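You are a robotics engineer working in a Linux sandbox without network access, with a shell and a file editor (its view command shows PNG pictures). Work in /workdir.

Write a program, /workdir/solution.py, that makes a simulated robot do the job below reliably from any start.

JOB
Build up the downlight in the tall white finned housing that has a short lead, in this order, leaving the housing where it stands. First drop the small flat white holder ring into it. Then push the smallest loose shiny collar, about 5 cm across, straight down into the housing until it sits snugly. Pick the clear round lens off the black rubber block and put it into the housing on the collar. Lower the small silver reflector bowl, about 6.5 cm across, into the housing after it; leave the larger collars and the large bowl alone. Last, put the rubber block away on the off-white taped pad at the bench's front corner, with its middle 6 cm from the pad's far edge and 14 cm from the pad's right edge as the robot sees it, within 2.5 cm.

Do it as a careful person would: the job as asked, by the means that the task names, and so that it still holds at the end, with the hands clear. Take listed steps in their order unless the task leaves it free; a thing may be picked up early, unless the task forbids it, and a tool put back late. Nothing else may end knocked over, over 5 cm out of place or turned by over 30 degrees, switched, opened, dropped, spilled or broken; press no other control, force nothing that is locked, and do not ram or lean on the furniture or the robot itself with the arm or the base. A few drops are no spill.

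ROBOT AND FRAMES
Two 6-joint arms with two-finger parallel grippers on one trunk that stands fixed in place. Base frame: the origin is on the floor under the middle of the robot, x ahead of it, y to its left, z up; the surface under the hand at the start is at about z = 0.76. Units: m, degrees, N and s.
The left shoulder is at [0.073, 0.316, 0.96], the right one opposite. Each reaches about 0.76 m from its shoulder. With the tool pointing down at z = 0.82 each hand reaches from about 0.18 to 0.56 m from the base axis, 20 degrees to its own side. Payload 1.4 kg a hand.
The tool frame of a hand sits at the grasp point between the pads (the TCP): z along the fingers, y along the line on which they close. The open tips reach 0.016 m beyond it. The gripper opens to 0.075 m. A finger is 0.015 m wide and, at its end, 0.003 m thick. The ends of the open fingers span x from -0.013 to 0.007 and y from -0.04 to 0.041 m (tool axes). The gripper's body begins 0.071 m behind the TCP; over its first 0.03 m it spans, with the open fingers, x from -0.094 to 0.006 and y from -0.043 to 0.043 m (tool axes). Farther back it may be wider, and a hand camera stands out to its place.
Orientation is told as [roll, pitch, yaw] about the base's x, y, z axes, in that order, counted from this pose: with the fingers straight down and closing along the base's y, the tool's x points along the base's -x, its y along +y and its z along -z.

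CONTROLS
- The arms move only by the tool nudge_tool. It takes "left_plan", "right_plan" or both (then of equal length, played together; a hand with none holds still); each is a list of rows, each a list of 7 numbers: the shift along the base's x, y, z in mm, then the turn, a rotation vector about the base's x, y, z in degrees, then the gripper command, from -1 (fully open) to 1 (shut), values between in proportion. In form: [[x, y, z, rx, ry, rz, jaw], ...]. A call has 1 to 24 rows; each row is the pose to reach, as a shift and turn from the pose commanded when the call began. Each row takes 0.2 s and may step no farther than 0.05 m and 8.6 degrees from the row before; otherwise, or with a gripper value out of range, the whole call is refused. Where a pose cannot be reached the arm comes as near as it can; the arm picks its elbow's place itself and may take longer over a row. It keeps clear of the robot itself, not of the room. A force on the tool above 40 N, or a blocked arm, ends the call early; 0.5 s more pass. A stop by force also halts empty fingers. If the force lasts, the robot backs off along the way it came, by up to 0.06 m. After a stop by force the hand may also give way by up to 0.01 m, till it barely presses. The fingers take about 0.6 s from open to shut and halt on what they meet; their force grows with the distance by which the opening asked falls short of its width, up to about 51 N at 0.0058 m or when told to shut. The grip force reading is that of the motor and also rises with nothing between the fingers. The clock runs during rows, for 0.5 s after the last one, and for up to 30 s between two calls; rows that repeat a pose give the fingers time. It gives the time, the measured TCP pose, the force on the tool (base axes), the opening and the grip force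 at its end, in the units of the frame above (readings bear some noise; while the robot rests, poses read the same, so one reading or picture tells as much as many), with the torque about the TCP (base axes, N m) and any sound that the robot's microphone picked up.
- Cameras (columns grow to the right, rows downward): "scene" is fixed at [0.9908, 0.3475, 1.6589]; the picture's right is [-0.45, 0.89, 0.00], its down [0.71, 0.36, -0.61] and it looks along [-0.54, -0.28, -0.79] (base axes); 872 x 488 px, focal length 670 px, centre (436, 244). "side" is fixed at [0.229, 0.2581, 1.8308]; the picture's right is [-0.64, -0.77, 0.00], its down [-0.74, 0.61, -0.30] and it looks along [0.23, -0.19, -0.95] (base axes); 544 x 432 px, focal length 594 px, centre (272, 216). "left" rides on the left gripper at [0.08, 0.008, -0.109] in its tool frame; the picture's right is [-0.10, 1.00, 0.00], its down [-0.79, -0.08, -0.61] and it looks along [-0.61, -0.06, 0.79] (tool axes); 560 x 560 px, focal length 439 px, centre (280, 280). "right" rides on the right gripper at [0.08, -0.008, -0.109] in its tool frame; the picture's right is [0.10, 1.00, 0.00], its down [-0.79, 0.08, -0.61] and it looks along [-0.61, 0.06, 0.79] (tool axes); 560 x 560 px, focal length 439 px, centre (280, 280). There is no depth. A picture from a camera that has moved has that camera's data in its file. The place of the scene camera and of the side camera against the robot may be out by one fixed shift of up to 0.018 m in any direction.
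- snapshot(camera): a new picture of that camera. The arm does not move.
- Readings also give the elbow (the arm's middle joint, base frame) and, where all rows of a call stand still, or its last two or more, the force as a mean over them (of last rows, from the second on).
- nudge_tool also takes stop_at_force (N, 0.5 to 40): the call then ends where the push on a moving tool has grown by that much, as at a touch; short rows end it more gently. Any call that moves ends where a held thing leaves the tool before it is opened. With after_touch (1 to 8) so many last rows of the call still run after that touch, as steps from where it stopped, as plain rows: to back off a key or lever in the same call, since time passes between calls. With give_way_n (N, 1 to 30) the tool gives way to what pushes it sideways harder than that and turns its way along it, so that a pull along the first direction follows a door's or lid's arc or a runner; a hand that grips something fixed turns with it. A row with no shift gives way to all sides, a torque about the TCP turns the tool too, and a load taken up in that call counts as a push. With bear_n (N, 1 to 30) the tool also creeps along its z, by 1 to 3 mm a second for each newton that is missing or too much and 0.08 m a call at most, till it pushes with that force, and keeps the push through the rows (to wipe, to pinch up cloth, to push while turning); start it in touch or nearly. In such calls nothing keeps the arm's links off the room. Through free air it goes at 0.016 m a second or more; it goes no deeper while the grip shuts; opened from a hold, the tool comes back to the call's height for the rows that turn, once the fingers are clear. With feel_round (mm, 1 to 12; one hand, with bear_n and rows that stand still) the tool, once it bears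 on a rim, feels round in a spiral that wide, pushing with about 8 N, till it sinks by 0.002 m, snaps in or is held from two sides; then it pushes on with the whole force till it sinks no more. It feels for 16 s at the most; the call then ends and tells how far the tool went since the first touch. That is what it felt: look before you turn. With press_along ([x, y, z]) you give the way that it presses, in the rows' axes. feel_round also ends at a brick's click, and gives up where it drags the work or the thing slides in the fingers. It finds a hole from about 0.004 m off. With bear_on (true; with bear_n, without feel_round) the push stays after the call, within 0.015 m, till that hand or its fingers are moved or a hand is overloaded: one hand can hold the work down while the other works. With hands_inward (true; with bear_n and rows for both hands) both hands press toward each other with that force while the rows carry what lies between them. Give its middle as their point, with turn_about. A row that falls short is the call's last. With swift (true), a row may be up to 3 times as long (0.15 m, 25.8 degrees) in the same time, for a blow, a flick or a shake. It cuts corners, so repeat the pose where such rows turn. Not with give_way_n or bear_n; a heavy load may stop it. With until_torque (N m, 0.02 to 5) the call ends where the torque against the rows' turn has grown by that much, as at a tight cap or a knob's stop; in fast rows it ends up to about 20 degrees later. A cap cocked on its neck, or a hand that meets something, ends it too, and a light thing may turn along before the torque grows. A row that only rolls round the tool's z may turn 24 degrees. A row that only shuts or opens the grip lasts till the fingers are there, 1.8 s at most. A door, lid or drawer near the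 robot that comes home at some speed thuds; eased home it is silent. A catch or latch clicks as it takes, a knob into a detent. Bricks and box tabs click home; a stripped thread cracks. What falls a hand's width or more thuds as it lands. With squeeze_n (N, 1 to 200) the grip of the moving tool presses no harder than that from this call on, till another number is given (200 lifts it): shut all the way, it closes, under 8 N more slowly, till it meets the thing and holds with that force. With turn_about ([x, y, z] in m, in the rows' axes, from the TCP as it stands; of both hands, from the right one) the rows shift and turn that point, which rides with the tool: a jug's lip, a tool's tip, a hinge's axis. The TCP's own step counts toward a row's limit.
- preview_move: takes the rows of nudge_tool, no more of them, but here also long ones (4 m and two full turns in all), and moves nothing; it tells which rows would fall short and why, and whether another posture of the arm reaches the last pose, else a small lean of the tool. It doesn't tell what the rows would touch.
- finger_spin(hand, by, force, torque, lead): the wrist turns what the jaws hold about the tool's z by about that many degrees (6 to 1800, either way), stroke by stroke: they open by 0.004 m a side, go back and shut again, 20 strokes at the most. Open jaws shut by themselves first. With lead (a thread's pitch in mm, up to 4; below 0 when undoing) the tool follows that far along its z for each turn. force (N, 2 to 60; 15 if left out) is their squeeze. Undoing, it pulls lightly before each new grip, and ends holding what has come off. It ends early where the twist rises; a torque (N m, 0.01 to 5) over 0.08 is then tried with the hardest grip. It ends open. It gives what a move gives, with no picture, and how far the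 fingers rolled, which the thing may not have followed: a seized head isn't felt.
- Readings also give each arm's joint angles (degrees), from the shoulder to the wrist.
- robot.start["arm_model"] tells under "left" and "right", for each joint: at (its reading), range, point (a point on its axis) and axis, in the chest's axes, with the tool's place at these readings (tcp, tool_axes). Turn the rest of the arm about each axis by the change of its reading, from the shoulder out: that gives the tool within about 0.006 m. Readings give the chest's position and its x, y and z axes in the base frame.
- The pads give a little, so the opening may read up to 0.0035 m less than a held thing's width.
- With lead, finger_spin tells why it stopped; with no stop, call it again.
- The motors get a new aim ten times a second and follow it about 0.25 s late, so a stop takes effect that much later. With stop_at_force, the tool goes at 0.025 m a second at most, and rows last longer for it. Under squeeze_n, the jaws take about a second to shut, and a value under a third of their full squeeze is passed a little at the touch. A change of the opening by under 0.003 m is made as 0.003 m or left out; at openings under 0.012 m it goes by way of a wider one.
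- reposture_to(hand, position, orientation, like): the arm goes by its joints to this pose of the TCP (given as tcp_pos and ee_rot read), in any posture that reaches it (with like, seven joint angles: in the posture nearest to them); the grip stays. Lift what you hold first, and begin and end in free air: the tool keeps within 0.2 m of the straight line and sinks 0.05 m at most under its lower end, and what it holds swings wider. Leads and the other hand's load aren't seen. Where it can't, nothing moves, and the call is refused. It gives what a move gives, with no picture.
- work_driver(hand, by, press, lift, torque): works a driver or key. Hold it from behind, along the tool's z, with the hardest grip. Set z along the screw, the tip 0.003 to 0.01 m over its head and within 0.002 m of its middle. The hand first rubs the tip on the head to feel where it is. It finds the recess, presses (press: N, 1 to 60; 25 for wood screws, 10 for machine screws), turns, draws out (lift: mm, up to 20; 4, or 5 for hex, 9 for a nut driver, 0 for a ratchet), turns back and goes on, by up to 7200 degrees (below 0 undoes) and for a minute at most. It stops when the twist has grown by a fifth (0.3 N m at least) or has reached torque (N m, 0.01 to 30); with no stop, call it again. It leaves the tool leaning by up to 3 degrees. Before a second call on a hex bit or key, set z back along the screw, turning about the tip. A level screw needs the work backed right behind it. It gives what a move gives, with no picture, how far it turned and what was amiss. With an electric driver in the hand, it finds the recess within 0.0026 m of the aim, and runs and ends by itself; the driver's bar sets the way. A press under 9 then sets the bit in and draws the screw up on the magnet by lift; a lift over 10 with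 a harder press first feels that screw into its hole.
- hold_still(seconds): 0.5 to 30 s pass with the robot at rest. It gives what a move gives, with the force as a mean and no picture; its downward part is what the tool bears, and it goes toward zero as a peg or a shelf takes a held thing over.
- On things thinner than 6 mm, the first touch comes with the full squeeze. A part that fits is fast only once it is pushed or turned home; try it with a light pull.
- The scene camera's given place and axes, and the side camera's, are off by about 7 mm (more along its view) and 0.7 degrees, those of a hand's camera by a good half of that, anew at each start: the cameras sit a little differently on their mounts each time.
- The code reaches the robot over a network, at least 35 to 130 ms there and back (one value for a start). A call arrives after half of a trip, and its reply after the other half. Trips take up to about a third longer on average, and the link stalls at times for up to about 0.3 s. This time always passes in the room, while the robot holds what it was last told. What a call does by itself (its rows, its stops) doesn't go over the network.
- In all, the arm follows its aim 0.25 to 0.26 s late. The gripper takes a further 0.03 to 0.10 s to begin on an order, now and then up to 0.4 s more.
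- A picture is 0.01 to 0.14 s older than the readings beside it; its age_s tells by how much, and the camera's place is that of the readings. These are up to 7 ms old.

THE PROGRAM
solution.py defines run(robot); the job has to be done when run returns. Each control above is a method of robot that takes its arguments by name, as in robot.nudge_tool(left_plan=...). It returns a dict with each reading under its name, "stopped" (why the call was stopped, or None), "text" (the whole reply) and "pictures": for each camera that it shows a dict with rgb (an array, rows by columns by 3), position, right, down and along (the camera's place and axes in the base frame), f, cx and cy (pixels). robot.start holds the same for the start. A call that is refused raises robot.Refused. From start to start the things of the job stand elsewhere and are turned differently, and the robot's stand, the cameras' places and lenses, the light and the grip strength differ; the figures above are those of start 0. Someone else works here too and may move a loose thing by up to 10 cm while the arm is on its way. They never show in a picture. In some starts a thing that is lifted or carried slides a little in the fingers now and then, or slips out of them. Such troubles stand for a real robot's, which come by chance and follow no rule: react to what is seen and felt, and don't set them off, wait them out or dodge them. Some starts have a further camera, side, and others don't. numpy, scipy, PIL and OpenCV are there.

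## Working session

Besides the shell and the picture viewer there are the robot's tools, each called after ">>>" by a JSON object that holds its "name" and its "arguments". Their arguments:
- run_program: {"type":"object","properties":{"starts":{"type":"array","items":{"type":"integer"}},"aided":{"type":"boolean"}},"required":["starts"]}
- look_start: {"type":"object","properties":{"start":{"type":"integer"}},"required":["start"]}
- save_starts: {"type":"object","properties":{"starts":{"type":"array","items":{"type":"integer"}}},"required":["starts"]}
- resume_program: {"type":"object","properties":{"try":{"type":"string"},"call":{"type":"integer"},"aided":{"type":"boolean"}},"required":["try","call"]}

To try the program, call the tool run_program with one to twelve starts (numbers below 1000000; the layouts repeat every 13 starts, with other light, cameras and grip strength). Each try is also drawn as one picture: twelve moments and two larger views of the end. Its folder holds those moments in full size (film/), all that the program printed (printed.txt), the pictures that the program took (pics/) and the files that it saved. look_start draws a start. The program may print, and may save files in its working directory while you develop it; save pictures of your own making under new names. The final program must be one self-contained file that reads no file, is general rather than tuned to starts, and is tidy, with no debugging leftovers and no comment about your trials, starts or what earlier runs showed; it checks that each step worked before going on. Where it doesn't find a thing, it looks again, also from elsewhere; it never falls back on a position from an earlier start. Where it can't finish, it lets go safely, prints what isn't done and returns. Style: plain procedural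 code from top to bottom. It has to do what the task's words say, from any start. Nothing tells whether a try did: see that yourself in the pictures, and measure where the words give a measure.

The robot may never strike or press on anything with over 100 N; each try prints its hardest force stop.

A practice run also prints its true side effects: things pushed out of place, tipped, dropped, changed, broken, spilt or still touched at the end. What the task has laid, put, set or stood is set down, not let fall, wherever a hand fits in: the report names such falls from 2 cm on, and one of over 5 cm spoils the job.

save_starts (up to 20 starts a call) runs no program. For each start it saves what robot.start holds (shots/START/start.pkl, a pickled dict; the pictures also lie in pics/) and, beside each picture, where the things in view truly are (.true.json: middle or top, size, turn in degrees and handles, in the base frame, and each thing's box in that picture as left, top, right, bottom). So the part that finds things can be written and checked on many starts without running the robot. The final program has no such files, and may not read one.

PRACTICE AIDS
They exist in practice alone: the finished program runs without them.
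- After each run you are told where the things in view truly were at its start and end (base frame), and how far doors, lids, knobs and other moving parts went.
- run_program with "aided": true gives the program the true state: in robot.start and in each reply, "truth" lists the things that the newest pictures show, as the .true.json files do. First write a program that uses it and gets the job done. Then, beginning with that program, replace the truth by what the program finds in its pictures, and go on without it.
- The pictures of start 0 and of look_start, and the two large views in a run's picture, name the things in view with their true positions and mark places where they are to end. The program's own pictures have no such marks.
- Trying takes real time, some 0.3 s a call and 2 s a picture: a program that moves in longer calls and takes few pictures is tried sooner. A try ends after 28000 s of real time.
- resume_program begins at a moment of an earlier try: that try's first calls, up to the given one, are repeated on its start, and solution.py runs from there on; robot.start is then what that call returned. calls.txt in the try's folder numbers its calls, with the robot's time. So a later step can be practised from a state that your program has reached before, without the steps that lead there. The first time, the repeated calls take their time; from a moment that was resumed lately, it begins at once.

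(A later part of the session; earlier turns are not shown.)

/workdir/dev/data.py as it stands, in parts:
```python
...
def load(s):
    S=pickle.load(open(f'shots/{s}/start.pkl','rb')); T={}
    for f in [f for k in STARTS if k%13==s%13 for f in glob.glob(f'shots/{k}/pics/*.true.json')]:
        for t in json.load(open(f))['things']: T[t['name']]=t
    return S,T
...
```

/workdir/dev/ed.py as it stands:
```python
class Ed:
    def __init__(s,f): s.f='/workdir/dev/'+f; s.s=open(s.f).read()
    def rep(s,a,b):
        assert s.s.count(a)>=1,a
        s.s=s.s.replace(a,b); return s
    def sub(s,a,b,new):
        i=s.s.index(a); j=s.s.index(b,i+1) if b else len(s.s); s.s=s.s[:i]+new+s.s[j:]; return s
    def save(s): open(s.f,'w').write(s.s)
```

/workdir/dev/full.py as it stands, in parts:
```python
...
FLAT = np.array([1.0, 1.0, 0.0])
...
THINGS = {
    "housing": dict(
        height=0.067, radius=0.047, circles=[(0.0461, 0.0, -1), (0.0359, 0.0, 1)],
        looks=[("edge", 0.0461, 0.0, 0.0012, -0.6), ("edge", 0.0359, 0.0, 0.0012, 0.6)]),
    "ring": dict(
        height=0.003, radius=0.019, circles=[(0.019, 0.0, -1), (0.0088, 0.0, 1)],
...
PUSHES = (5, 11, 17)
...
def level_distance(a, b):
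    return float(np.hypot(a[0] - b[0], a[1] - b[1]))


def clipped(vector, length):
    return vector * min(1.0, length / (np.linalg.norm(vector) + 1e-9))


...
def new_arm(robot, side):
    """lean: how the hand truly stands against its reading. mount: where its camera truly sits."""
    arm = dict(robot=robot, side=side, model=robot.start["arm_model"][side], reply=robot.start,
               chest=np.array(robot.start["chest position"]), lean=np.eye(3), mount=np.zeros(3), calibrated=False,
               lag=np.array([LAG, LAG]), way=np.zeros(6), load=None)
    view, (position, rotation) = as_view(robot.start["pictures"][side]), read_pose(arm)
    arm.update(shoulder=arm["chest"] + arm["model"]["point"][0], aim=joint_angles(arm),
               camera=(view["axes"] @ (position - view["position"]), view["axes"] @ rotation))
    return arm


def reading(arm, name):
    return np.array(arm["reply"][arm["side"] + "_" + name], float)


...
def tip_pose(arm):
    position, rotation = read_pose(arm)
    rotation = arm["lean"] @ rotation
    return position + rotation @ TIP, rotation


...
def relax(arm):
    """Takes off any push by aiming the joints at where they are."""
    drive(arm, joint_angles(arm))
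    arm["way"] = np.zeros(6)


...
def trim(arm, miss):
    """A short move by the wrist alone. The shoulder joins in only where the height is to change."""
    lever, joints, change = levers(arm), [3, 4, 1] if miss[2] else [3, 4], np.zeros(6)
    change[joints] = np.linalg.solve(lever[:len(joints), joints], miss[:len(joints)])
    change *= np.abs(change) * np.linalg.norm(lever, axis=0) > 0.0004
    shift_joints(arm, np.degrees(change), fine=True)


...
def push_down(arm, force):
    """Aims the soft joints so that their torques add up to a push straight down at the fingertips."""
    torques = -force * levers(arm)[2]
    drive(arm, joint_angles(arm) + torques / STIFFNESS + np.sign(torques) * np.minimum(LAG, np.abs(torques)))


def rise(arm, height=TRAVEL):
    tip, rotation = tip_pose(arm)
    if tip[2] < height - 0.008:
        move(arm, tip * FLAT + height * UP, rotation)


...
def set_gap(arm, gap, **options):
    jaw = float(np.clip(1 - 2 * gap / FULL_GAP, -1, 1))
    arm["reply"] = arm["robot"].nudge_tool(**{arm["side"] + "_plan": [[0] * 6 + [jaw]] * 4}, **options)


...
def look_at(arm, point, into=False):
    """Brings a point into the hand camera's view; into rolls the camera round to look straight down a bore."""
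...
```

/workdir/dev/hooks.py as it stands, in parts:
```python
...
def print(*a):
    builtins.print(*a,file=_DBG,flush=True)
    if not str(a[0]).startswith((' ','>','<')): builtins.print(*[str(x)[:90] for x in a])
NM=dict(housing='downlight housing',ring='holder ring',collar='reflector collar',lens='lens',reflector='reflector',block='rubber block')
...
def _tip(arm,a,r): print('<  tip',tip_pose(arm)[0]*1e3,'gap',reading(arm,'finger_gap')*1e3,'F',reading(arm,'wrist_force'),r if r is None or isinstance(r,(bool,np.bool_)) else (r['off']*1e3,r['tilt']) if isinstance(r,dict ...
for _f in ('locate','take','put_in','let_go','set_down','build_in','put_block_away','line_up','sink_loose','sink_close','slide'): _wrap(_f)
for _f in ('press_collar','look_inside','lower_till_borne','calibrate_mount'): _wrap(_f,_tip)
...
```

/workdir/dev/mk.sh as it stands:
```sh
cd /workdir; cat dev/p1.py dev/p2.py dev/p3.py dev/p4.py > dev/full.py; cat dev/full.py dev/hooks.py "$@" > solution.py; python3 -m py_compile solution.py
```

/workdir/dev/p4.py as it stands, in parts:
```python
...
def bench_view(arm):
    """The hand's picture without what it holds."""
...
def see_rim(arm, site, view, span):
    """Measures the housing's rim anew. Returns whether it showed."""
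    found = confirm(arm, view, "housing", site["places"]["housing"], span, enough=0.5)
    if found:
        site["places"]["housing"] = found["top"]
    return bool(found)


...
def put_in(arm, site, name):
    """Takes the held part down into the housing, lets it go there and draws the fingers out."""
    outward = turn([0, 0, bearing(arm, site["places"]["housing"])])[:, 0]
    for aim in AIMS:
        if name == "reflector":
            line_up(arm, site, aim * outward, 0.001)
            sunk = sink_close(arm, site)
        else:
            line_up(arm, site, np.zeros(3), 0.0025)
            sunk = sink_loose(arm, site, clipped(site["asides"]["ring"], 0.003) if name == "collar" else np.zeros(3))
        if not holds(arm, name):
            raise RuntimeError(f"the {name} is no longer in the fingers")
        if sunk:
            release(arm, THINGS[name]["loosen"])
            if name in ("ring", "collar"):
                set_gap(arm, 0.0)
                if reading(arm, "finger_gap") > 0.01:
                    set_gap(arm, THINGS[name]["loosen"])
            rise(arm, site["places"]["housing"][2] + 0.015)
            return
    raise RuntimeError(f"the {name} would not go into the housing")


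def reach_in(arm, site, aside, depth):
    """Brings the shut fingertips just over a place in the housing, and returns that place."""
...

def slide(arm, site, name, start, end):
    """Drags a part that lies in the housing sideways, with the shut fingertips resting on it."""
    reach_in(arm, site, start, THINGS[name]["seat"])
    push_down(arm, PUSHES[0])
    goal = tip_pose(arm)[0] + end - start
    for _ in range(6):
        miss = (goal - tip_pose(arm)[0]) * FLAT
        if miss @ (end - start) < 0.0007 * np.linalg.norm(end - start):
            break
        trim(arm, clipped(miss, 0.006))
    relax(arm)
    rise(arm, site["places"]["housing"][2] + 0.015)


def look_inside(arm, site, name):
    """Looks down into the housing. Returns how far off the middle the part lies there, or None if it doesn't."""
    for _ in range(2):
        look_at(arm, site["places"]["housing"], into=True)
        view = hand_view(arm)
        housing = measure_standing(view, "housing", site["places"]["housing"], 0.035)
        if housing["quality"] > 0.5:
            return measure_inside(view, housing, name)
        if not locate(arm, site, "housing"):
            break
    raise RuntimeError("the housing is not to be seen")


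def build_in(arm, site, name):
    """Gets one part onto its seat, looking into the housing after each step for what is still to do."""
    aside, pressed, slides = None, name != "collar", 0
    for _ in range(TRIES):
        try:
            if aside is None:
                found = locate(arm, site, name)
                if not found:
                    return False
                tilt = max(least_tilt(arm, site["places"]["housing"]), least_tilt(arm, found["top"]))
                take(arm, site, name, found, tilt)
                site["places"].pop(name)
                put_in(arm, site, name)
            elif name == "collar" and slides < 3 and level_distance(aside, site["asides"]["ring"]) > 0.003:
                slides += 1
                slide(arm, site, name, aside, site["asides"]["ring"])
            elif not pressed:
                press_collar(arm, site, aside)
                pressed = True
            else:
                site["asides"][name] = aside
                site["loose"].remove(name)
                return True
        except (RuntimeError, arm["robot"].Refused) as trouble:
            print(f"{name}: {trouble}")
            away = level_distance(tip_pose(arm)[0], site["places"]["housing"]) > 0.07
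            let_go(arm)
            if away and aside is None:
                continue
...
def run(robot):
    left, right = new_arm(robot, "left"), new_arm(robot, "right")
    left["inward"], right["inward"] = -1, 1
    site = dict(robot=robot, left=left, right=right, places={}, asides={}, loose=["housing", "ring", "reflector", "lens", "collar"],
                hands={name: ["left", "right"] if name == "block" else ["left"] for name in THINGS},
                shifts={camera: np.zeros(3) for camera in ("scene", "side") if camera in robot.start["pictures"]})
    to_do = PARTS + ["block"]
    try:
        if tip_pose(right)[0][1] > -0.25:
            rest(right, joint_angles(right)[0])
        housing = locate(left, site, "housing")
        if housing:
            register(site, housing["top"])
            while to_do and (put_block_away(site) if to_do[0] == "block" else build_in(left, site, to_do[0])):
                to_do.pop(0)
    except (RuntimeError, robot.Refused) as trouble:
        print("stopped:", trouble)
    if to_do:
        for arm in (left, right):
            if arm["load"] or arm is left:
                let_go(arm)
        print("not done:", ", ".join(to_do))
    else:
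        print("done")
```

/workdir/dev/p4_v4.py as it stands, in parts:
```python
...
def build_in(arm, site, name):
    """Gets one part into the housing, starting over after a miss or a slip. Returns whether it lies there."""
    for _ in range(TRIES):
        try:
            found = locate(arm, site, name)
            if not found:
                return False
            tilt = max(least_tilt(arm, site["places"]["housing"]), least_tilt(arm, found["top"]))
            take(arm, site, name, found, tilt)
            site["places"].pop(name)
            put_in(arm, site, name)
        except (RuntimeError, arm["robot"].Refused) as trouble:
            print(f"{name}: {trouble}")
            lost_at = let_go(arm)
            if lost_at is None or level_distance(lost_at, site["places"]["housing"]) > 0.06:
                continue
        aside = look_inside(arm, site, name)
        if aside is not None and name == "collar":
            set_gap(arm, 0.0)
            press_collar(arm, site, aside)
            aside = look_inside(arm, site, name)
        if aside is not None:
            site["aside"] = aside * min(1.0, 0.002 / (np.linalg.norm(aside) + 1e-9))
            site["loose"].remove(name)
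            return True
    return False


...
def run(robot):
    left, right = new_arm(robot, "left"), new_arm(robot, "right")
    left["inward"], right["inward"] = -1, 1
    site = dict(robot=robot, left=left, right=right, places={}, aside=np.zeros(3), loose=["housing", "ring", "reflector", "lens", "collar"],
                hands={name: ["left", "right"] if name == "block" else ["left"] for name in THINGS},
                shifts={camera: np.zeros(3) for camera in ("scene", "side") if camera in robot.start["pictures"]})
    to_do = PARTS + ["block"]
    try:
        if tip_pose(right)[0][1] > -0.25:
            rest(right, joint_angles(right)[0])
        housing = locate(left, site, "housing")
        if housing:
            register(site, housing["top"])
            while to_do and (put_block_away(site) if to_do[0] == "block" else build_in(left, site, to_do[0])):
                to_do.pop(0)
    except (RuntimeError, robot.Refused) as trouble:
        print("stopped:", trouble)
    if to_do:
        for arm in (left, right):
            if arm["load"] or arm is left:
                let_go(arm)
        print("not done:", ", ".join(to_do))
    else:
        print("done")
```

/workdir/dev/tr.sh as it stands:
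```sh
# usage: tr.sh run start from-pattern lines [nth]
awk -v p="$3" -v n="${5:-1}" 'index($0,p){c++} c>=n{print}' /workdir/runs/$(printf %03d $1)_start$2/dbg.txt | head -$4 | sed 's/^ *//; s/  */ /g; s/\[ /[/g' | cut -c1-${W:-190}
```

View /tmp/m.png

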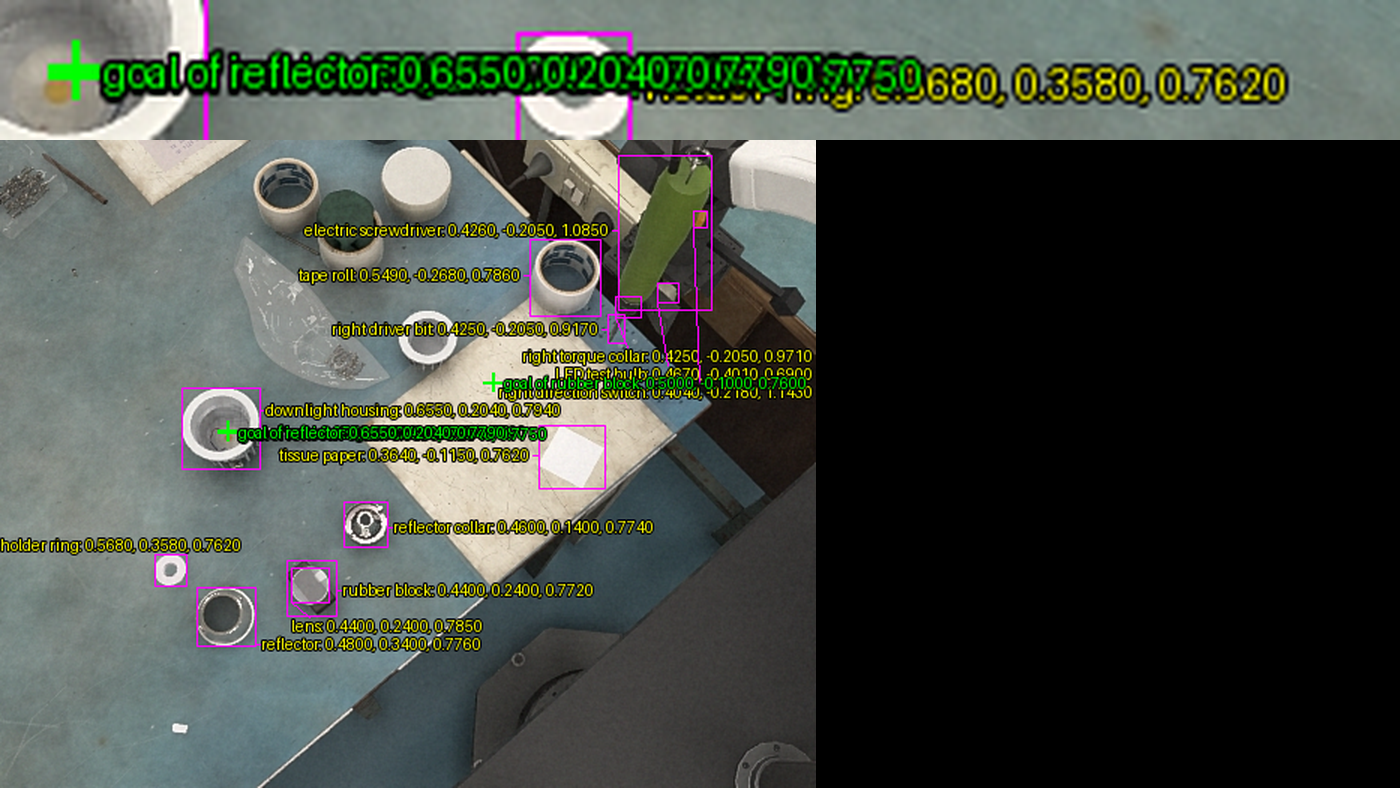

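```bash
cd /workdir; grep -n "> press_collar\|> look_inside \['collar" runs/031_start23/dbg.txt | head -2; grep -m3 -n "" runs/031_start23/calls.txt | cut -c1-100; sed -n '80,86p' runs/031_start23/calls.txt | cut -c1-100; cat > dev/x9.py <<'E'

def _run(robot):
    global _RS
    robot.r.start['pictures']=robot.snapshot(camera='left')['pictures']|robot.snapshot(camera='right')['pictures']
    arm=new_arm(robot,'left'); arm['inward']=-1; _R['part']='collar'; P=builtins.print
    site = dict(robot=robot, left=arm, places={'housing':np.array([.516,.05,.827])}, loose=[], shifts={})
    def st():
        t=_R['T'][NM['collar']]; return 'F %s tip %s col %s t%s yaw %s'%(reading(arm,'wrist_force'),tip_pose(arm)[0]*1e3,t['centre'],t['tilt'],t['yaw'])
    rise(arm); set_gap(arm,.06); look_at(arm,site['places']['housing']); see_rim(arm,site,bench_view(arm),.035)
    aside=look_inside(arm,site,'collar'); top=reach_in(arm,site,aside,.024)
    try:
        for f in (5,11,17,23,29,34,38,42): push_down(arm,f); P(f,st(),[l for l in arm['reply']['text'].split('\n') if 'heard' in l])
    except RuntimeError as e: P(e,st())
    relax(arm); rise(arm); aside=look_inside(arm,site,'collar'); P(aside*1e3)
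    slide(arm,site,'collar',aside,aside+[0,.004,0]); P(st())
E
sh dev/mk.sh dev/x9.py; grep -n "start\[" dev/x[1-6].py | head -5
```

```text
103:> look_inside ['collar'] t=72.2 call=82
111:> press_collar [] t=75.4 call=86
1:1 1.2 s reposture_to
2:2 1.4 s snapshot
3:3 1.5 s snapshot
80 66.7 s nudge_tool
81 71.3 s nudge_tool
82 72.2 s reposture_to
83 73.1 s reposture_to
84 74.3 s reposture_to
85 75.4 s reposture_to
86 75.5 s snapshot
```

```bash
cd /workdir; python3 - <<'E'
import pickle
s=pickle.load(open('shots/23/start.pkl','rb'))
open('dev/xr.py','w').write('\n_AM=%r\n'%({k:{a:(b.tolist() if hasattr(b,'tolist') else b) for a,b in v.items()} if isinstance(v,dict) else v for k,v in s['arm_model'].items()},)+'''
def _resumed(robot,housing):
    st=robot.r.start; st.setdefault('arm_model',_AM); st['pictures']=robot.snapshot(camera='left')['pictures']|robot.snapshot(camera='right')['pictures']
    arm=new_arm(robot,'left'); arm['inward']=-1
    return arm,dict(robot=robot, left=arm, places={'housing':np.array(housing)}, loose=[], shifts={}, asides={})
''')
t=open('dev/x9.py').read()
i=t.index('    global _RS'); j=t.index('    def st')
open('dev/x9.py','w').write(t[:i]+"    arm,site=_resumed(robot,[.516,.05,.827]); _R['part']='collar'; P=builtins.print\n"+t[j:])
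E
sh dev/mk.sh dev/xr.py dev/x9.py
```

```text
(no output)
```

>>> {"name": "resume_program", "arguments": {"try": "031_start23", "call": 82, "aided": true}}

```text
start 23: the program ran to its end; ended at 113 s after 46 calls; force stops 0; side effects: none; picture: runs/033_start23/film.png
truly, at the start (base frame, m): holder ring middle [0.58, 0.275, 0.762], turned 167.0 degrees; downlight housing middle [0.516, 0.05, 0.794], turned 4.0 degrees; reflector collar middle [0.41, -0.01, 0.774], turned -90.0 degrees; first housing mouth top [0.516, 0.05, 0.775], turned 12.0 degrees; lens middle [0.39, 0.09, 0.785], turned -90.0 degrees; reflector middle [0.43, 0.19, 0.776], turned -90.0 degrees; rubber block middle [0.39, 0.09, 0.772], turned -90.0 degrees; taped work pad top [0.384, -0.232, 0.762], turned -90.0 degrees; right torque collar middle [0.375, -0.355, 0.971], turned to 60.0 degrees (shut 0.0, open 200.0); electric screwdriver middle [0.376, -0.355, 1.085], turned -60.0 degrees; right driver bit middle [0.375, -0.355, 0.917], turned to -0.0 degrees (shut 0.0, open 360.0); tissue paper middle [0.314, -0.265, 0.762], its own corners [[0.274, -0.246, 0.762], [0.295, -0.305, 0.762], [0.353, -0.283, 0.762], [0.332, -0.225, 0.762]], 100% lying open; right start lever middle [0.388, -0.376, 1.057], turned to -0.0 degrees (shut 0.0, open 4.0); tissue paper middle [0.36, 0.306, 0.762], its own corners [[0.351, 0.303, 0.764], [0.356, 0.297, 0.76], [0.369, 0.309, 0.76], [0.363, 0.315, 0.76]], 100% lying open; large reflector collar middle [0.418, 0.652, 0.78], turned -22.0 degrees; lead connector middle [0.502, -0.036, 0.763], turned -27.0 degrees
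truly, at the end (base frame, m): holder ring middle [0.516, 0.05, 0.778], turned 140.0 degrees; downlight housing middle [0.516, 0.05, 0.794], turned 4.0 degrees; reflector collar middle [0.516, 0.05, 0.79], turned -78.0 degrees; first housing mouth top [0.516, 0.05, 0.775], turned 12.0 degrees; lens middle [0.39, 0.09, 0.785], turned -90.0 degrees; reflector middle [0.43, 0.19, 0.776], turned -90.0 degrees; rubber block middle [0.39, 0.09, 0.772], turned -90.0 degrees; taped work pad top [0.384, -0.232, 0.762], turned -90.0 degrees; downlight lead middle [0.516, 0.0, 0.764]; lead connector middle [0.502, -0.036, 0.763], turned -27.0 degrees; screw middle [0.578, -0.119, 0.762], turned 98.0 degrees; screw middle [0.59, -0.115, 0.762], turned 105.0 degrees; screw middle [0.583, -0.121, 0.762], turned 97.0 degrees; screw middle [0.575, -0.122, 0.763], turned -80.0 degrees; screw middle [0.587, -0.119, 0.764], turned -65.0 degrees; screw middle [0.598, -0.117, 0.762], turned 100.0 degrees
truly, parts that move: right torque collar turns from 0 (shut) to 200 (open) degrees: 60 at the start, 60 to 60 on the way, 60 at the end; right driver bit turns from 0 (shut) to 360 (open) degrees: -0 at the start, -0 to -0 on the way, -0 at the end; right start lever turns from 0 (shut) to 4 (open) degrees: -0 at the start, -0 to -0 on the way, -0 at the end
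5 F [ 3.2 -3.   6.3] tip [513.4  50.2 804.3] col [0.516, 0.05, 0.79] t0 yaw -78.0 []
11 F [ 2.7 -2.  13.1] tip [513.2  50.7 802.6] col [0.516, 0.05, 0.79] t0 yaw -78.0 []
17 F [ 2.6 -2.1 18.7] tip [511.8  51.1 801.2] col [0.516, 0.05, 0.79] t0 yaw -78.0 []
23 F [-1.   0.3 25. ] tip [508.4  53.  798.3] col [0.516, 0.05, 0.79] t0 yaw -78.0 []
stopped (left hand): the arm was blocked (hand on something outside); the commanded pose is now the measured one F [ 2.2 -2.   5.3] tip [514.   49.6 804.3] col [0.516, 0.05, 0.79] t0 yaw -78.0
[ 1.3 -0.4  0. ]
F [ 7.2 -4.6 -1. ] tip [515.9  50.9 840.4] col [0.516, 0.05, 0.79] t0 yaw -78.0
calls 46 pics 10 real 37 s cpu 1
```

```bash
cd /workdir; W=150 sh dev/tr.sh 33 23 "> slide" 30 | grep -v travel; grep -i "sound" runs/033_start23/dbg.txt; grep -h "SOUND" runs/031_*/dbg.txt | sort | uniq -c
```

```text
> slide ['collar'] t=97.7 call=28
. 29 gap>0.0 tip [561.8 44.6 912.4] F [-5.4 1.7 -1.7] gap 0.0/0 H [516 50 794] t0 col-H [0 0] bot 776 t0
[9] confirm housing [515.7 50.2 828. ] d [0.7 2. 0.1] tilt [0. 0.1] q 0.98 err [-0.3 0.2 1. ]
. 34 move<reach_in tip [516.3 48.9 812. ] F [0. 0.1 2.7] gap 0.0/0 H [516 50 794] t0 col-H [0 0] bot 776 t0
[10] confirm housing [515.4 49.6 827.6] d [-0.4 -0.6 -0.4] tilt [-0. -0.1] q 0.93 err [-0.6 -0.4 0.6]
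. 36 trim<settle tip [517.4 50.8 807.6] F [-5.1 1.3 1.3] gap 0.0/0 H [516 50 794] t0 col-H [0 0] bot 776 t0
. 37 trim<settle tip [516.3 50.3 805.1] F [0.7 -0.8 1.1] gap 0.0/0 H [516 50 794] t0 col-H [0 0] bot 776 t0
. 38 slide<g tip [515.4 50. 804. ] F [5.6 -4.5 6.9] gap 0.0/0 H [516 50 794] t0 col-H [0 0] bot 776 t0
. 39 trim<slide tip [515.5 51. 803.6] F [-3.1 2.1 6.7] gap 0.0/0 H [516 50 794] t0 col-H [0 0] bot 776 t0
. 40 trim<slide tip [515.8 51.5 803.8] F [1.4 -1.5 5.9] gap 0.0/0 H [516 50 794] t0 col-H [0 0] bot 776 t0
. 41 trim<slide tip [515.6 51.7 803.7] F [0. -1.3 5.5] gap 0.0/0 H [516 50 794] t0 col-H [0 0] bot 776 t0
. 42 trim<slide tip [515.5 51.8 803.7] F [-1. -2.1 6.3] gap 0.0/0 H [516 50 794] t0 col-H [0 0] bot 776 t0
. 43 trim<slide tip [515.5 52. 803.7] F [-1.4 -0.2 6. ] gap 0.0/0 H [516 50 794] t0 col-H [0 0] bot 776 t0
. 44 trim<slide tip [515.6 52.1 803.8] F [2. -2.3 7.4] gap 0.0/0 H [516 50 794] t0 col-H [0 0] bot 776 t0
. 45 slide<g tip [516.3 50.6 805.4] F [1.8 -1.7 1. ] gap 0.0/0 H [516 50 794] t0 col-H [0 0] bot 776 t0
. 46 move<rise tip [515.9 50.9 840.4] F [7.2 -4.6 -1. ] gap 0.0/0 H [516 50 794] t0 col-H [0 0] bot 776 t0
calls 46 pics 10 real 37 s cpu 1
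```

```bash
cd /workdir; cat > dev/x9.py <<'E'

def _run(robot):
    arm,site=_resumed(robot,[.516,.05,.827]); _R['part']='collar'; P=builtins.print
    def st():
        t=_R['T'][NM['collar']]; return 'F %s col %s t%s yaw %s H %s'%(reading(arm,'wrist_force'),t['centre'],t['tilt'],t['yaw'],_R['T'][NM['housing']]['centre'][:2])
    rise(arm); set_gap(arm,.06); look_at(arm,site['places']['housing']); see_rim(arm,site,bench_view(arm),.035)
    def drag(y):
        reach_in(arm,site,np.zeros(3),.024); push_down(arm,4); t0=tip_pose(arm)[0]; c0=_R['T'][NM['collar']]['centre'][1]; n=0
        for n in range(14):
            trim(arm,np.array([0,y,0]))
            if abs(tip_pose(arm)[0][1]-t0[1])>.0045: break
        P('drag',n+1,(tip_pose(arm)[0]-t0)*1e3,st()); relax(arm); rise(arm,.845)
    drag(.003); drag(-.003)
    reach_in(arm,site,np.zeros(3),.024)
    for f in (5,11,17,23): push_down(arm,f)
    P('pushed',st()); relax(arm)
    arm['reply']=robot.nudge_tool(left_plan=[[0,0,0,0,0,0,1]]*12,bear_n=30,press_along=[0,0,-1]); P('bear',st(),arm['reply']['stopped'],[l[:100] for l in arm['reply']['text'].split('\n') if not l.startswith(('left','right','chest','time','truth'))][:4])
    relax(arm); rise(arm,.845)
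    drag(.003); drag(-.003)
E
sh dev/mk.sh dev/xr.py dev/x9.py
```

```text
(no output)
```

>>> {"name": "resume_program", "arguments": {"try": "031_start23", "call": 82, "aided": true}}

```text
start 23: the program ran to its end; ended at 169 s after 114 calls; force stops 0; side effects: none; picture: runs/034_start23/film.png
truly, at the start (base frame, m): holder ring middle [0.58, 0.275, 0.762], turned 167.0 degrees; downlight housing middle [0.516, 0.05, 0.794], turned 4.0 degrees; reflector collar middle [0.41, -0.01, 0.774], turned -90.0 degrees; first housing mouth top [0.516, 0.05, 0.775], turned 12.0 degrees; lens middle [0.39, 0.09, 0.785], turned -90.0 degrees; reflector middle [0.43, 0.19, 0.776], turned -90.0 degrees; rubber block middle [0.39, 0.09, 0.772], turned -90.0 degrees; taped work pad top [0.384, -0.232, 0.762], turned -90.0 degrees; right torque collar middle [0.375, -0.355, 0.971], turned to 60.0 degrees (shut 0.0, open 200.0); electric screwdriver middle [0.376, -0.355, 1.085], turned -60.0 degrees; right driver bit middle [0.375, -0.355, 0.917], turned to -0.0 degrees (shut 0.0, open 360.0); tissue paper middle [0.314, -0.265, 0.762], its own corners [[0.274, -0.246, 0.762], [0.295, -0.305, 0.762], [0.353, -0.283, 0.762], [0.332, -0.225, 0.762]], 100% lying open; right start lever middle [0.388, -0.376, 1.057], turned to -0.0 degrees (shut 0.0, open 4.0); tissue paper middle [0.36, 0.306, 0.762], its own corners [[0.351, 0.303, 0.764], [0.356, 0.297, 0.76], [0.369, 0.309, 0.76], [0.363, 0.315, 0.76]], 100% lying open; large reflector collar middle [0.418, 0.652, 0.78], turned -22.0 degrees; lead connector middle [0.502, -0.036, 0.763], turned -27.0 degrees
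truly, at the end (base frame, m): holder ring middle [0.516, 0.05, 0.778], turned 140.0 degrees; downlight housing middle [0.516, 0.05, 0.794], turned 4.0 degrees; reflector collar middle [0.517, 0.05, 0.79], turned -78.0 degrees; first housing mouth top [0.516, 0.05, 0.775], turned 12.0 degrees; lens middle [0.39, 0.09, 0.785], turned -90.0 degrees; reflector middle [0.43, 0.19, 0.776], turned -90.0 degrees; rubber block middle [0.39, 0.09, 0.772], turned -90.0 degrees; taped work pad top [0.384, -0.232, 0.762], turned -90.0 degrees; downlight lead middle [0.516, 0.0, 0.764]; lead connector middle [0.502, -0.036, 0.763], turned -27.0 degrees; screw middle [0.578, -0.119, 0.762], turned 98.0 degrees; screw middle [0.59, -0.115, 0.762], turned 105.0 degrees; screw middle [0.583, -0.121, 0.762], turned 97.0 degrees; screw middle [0.575, -0.122, 0.763], turned -80.0 degrees; screw middle [0.587, -0.119, 0.764], turned -65.0 degrees; screw middle [0.598, -0.117, 0.762], turned 100.0 degrees
truly, parts that move: right torque collar turns from 0 (shut) to 200 (open) degrees: 60 at the start, 60 to 60 on the way, 60 at the end; right driver bit turns from 0 (shut) to 360 (open) degrees: -0 at the start, -0 to -0 on the way, -0 at the end; right start lever turns from 0 (shut) to 4 (open) degrees: -0 at the start, -0 to -0 on the way, -0 at the end
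drag 8 [1.2 4.5 0.3] F [ 0.  -1.6  3.9] col [0.516, 0.05, 0.79] t0 yaw -78.0 H [0.516, 0.05]
drag 10 [-2.1 -7.5 -0.4] F [-8.8  7.9  4.6] col [0.516, 0.05, 0.79] t0 yaw -78.0 H [0.516, 0.05]
pushed F [-3.1  1.3 24.4] col [0.516, 0.05, 0.79] t0 yaw -78.0 H [0.516, 0.05]
bear F [-4.7  2.4 23.8] col [0.517, 0.05, 0.79] t0 yaw -78.0 H [0.516, 0.05] None []
drag 7 [-5.3 16.4 -6.7] F [-1.1 -0.7  3.6] col [0.516, 0.05, 0.79] t0 yaw -78.0 H [0.516, 0.05]
drag 9 [-2.  -4.5 -0.4] F [-0.1  2.   6.7] col [0.517, 0.05, 0.79] t0 yaw -78.0 H [0.516, 0.05]
calls 114 pics 14 real 104 s cpu 2
```

```bash
cd /workdir; cat > /tmp/e.py <<'E'
import sys; sys.path.insert(0,'/workdir/dev')
from ed import Ed
e=Ed('p4.py')
e.rep('''clipped(site["asides"]["ring"], 0.003) if name == "collar" else np.zeros(3))''','''clipped(site["aside"], 0.003))''')
e.rep('asides={}, loose','aside=np.zeros(3), loose')
e.rep('site["asides"][name] = aside','site["aside"] = aside')
e.sub('def slide(','def look_inside','''def centre_collar(arm, site, aside):
    """Drags the collar to the middle, with the shut fingertips resting on its top."""
    reach_in(arm, site, aside, THINGS["collar"]["seat"])
    push_down(arm, PUSHES[0])
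    goal = tip_pose(arm)[0] - 0.8 * aside
    for _ in range(5):
        miss = (goal - tip_pose(arm)[0]) * FLAT
        if -miss @ aside < 0.001 * np.linalg.norm(aside):
            break
        trim(arm, clipped(miss, 0.005))
    relax(arm)
    rise(arm, site["places"]["housing"][2] + 0.015)


''')
e.rep('''            elif name == "collar" and slides < 3 and level_distance(aside, site["asides"]["ring"]) > 0.003:
                slides += 1
                slide(arm, site, name, aside, site["asides"]["ring"])
''','''            elif not pressed and drags < 2 and np.linalg.norm(aside) > 0.0055:
                drags += 1
                centre_collar(arm, site, aside)
''')
e.rep('pressed, slides =','pressed, drags =')
e.save()
Ed('hooks.py').rep("'slide')","'centre_collar')").save()
E
python3 /tmp/e.py; sh dev/mk.sh; cat > dev/sm.sh <<'E'
# one line a start: how each part came to lie
for d in /workdir/runs/$(printf %03d $1)_start*; do echo "$(basename $d) $(for p in ring collar lens reflector; do grep -A6 "release $p" $d/dbg.txt | grep -B3 -m1 'XXXX' ; grep -B1 -A3 "release $p" $d/dbg.txt | grep -o "TRUE \[('$p[^)]*), ('housing', [^]]*\]" | tail -2 | python3 -c "
import sys,re
o=[]
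for l in sys.stdin:
    n=[float(x) for x in re.findall(r'-?\d+\.?\d*',l)]
    o.append('(%.0f,%.0f z%.0f t%d)'%((n[0]-n[6])*1e3,(n[1]-n[7])*1e3,n[4]*1e3,n[3]))
print('$p'[:3],'>'.join(o),end=' ')"; done) pokes $(grep -c '> sink_close' $d/dbg.txt)"; done
E
sh dev/sm.sh 31
```

```text
031_start13 rin (2,0 z807 t2)>(1,1 z776 t0) col (7,0 z808 t3)>(8,1 z775 t5) len (-2,1 z809 t1)>(-2,1 z804 t4) ref (0,-1 z796 t3)>(3,-3 z774 t18)  pokes 1
031_start14 rin (2,-1 z802 t1)>(2,-1 z776 t0) col (6,-2 z806 t5)>(6,5 z775 t4) len (-2,0 z810 t1)>(-2,0 z804 t4) ref (0,0 z796 t3)>(0,0 z793 t3)  pokes 1
031_start19 rin (-1,0 z806 t1)>(-1,1 z776 t0) col (0,2 z808 t2)>(1,2 z776 t0) len (0,-2 z818 t0)>(0,-2 z804 t0) ref (0,1 z799 t1)>(1,0 z794 t1)  pokes 1
031_start21 rin (1,0 z803 t1)>(1,0 z776 t0) col (2,0 z809 t1)>(2,0 z776 t0) len (-2,1 z811 t2)>(-2,2 z804 t0) ref (0,0 z795 t2)>(0,0 z794 t2)  pokes 1
031_start23 rin (0,0 z801 t3)>(0,0 z776 t0) col (0,0 z810 t0)>(0,0 z776 t0) len (-2,1 z809 t1)>(-2,1 z804 t0) ref (0,0 z796 t1)>(0,0 z795 t1)  pokes 2
031_start25 rin (0,0 z802 t1)>(0,-1 z776 t0) col (0,0 z808 t0)>(-1,0 z776 t0) len (-1,0 z807 t1)>(-2,0 z804 t0) ref (-1,0 z797 t1)>(1,1 z791 t4)  pokes 1
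```

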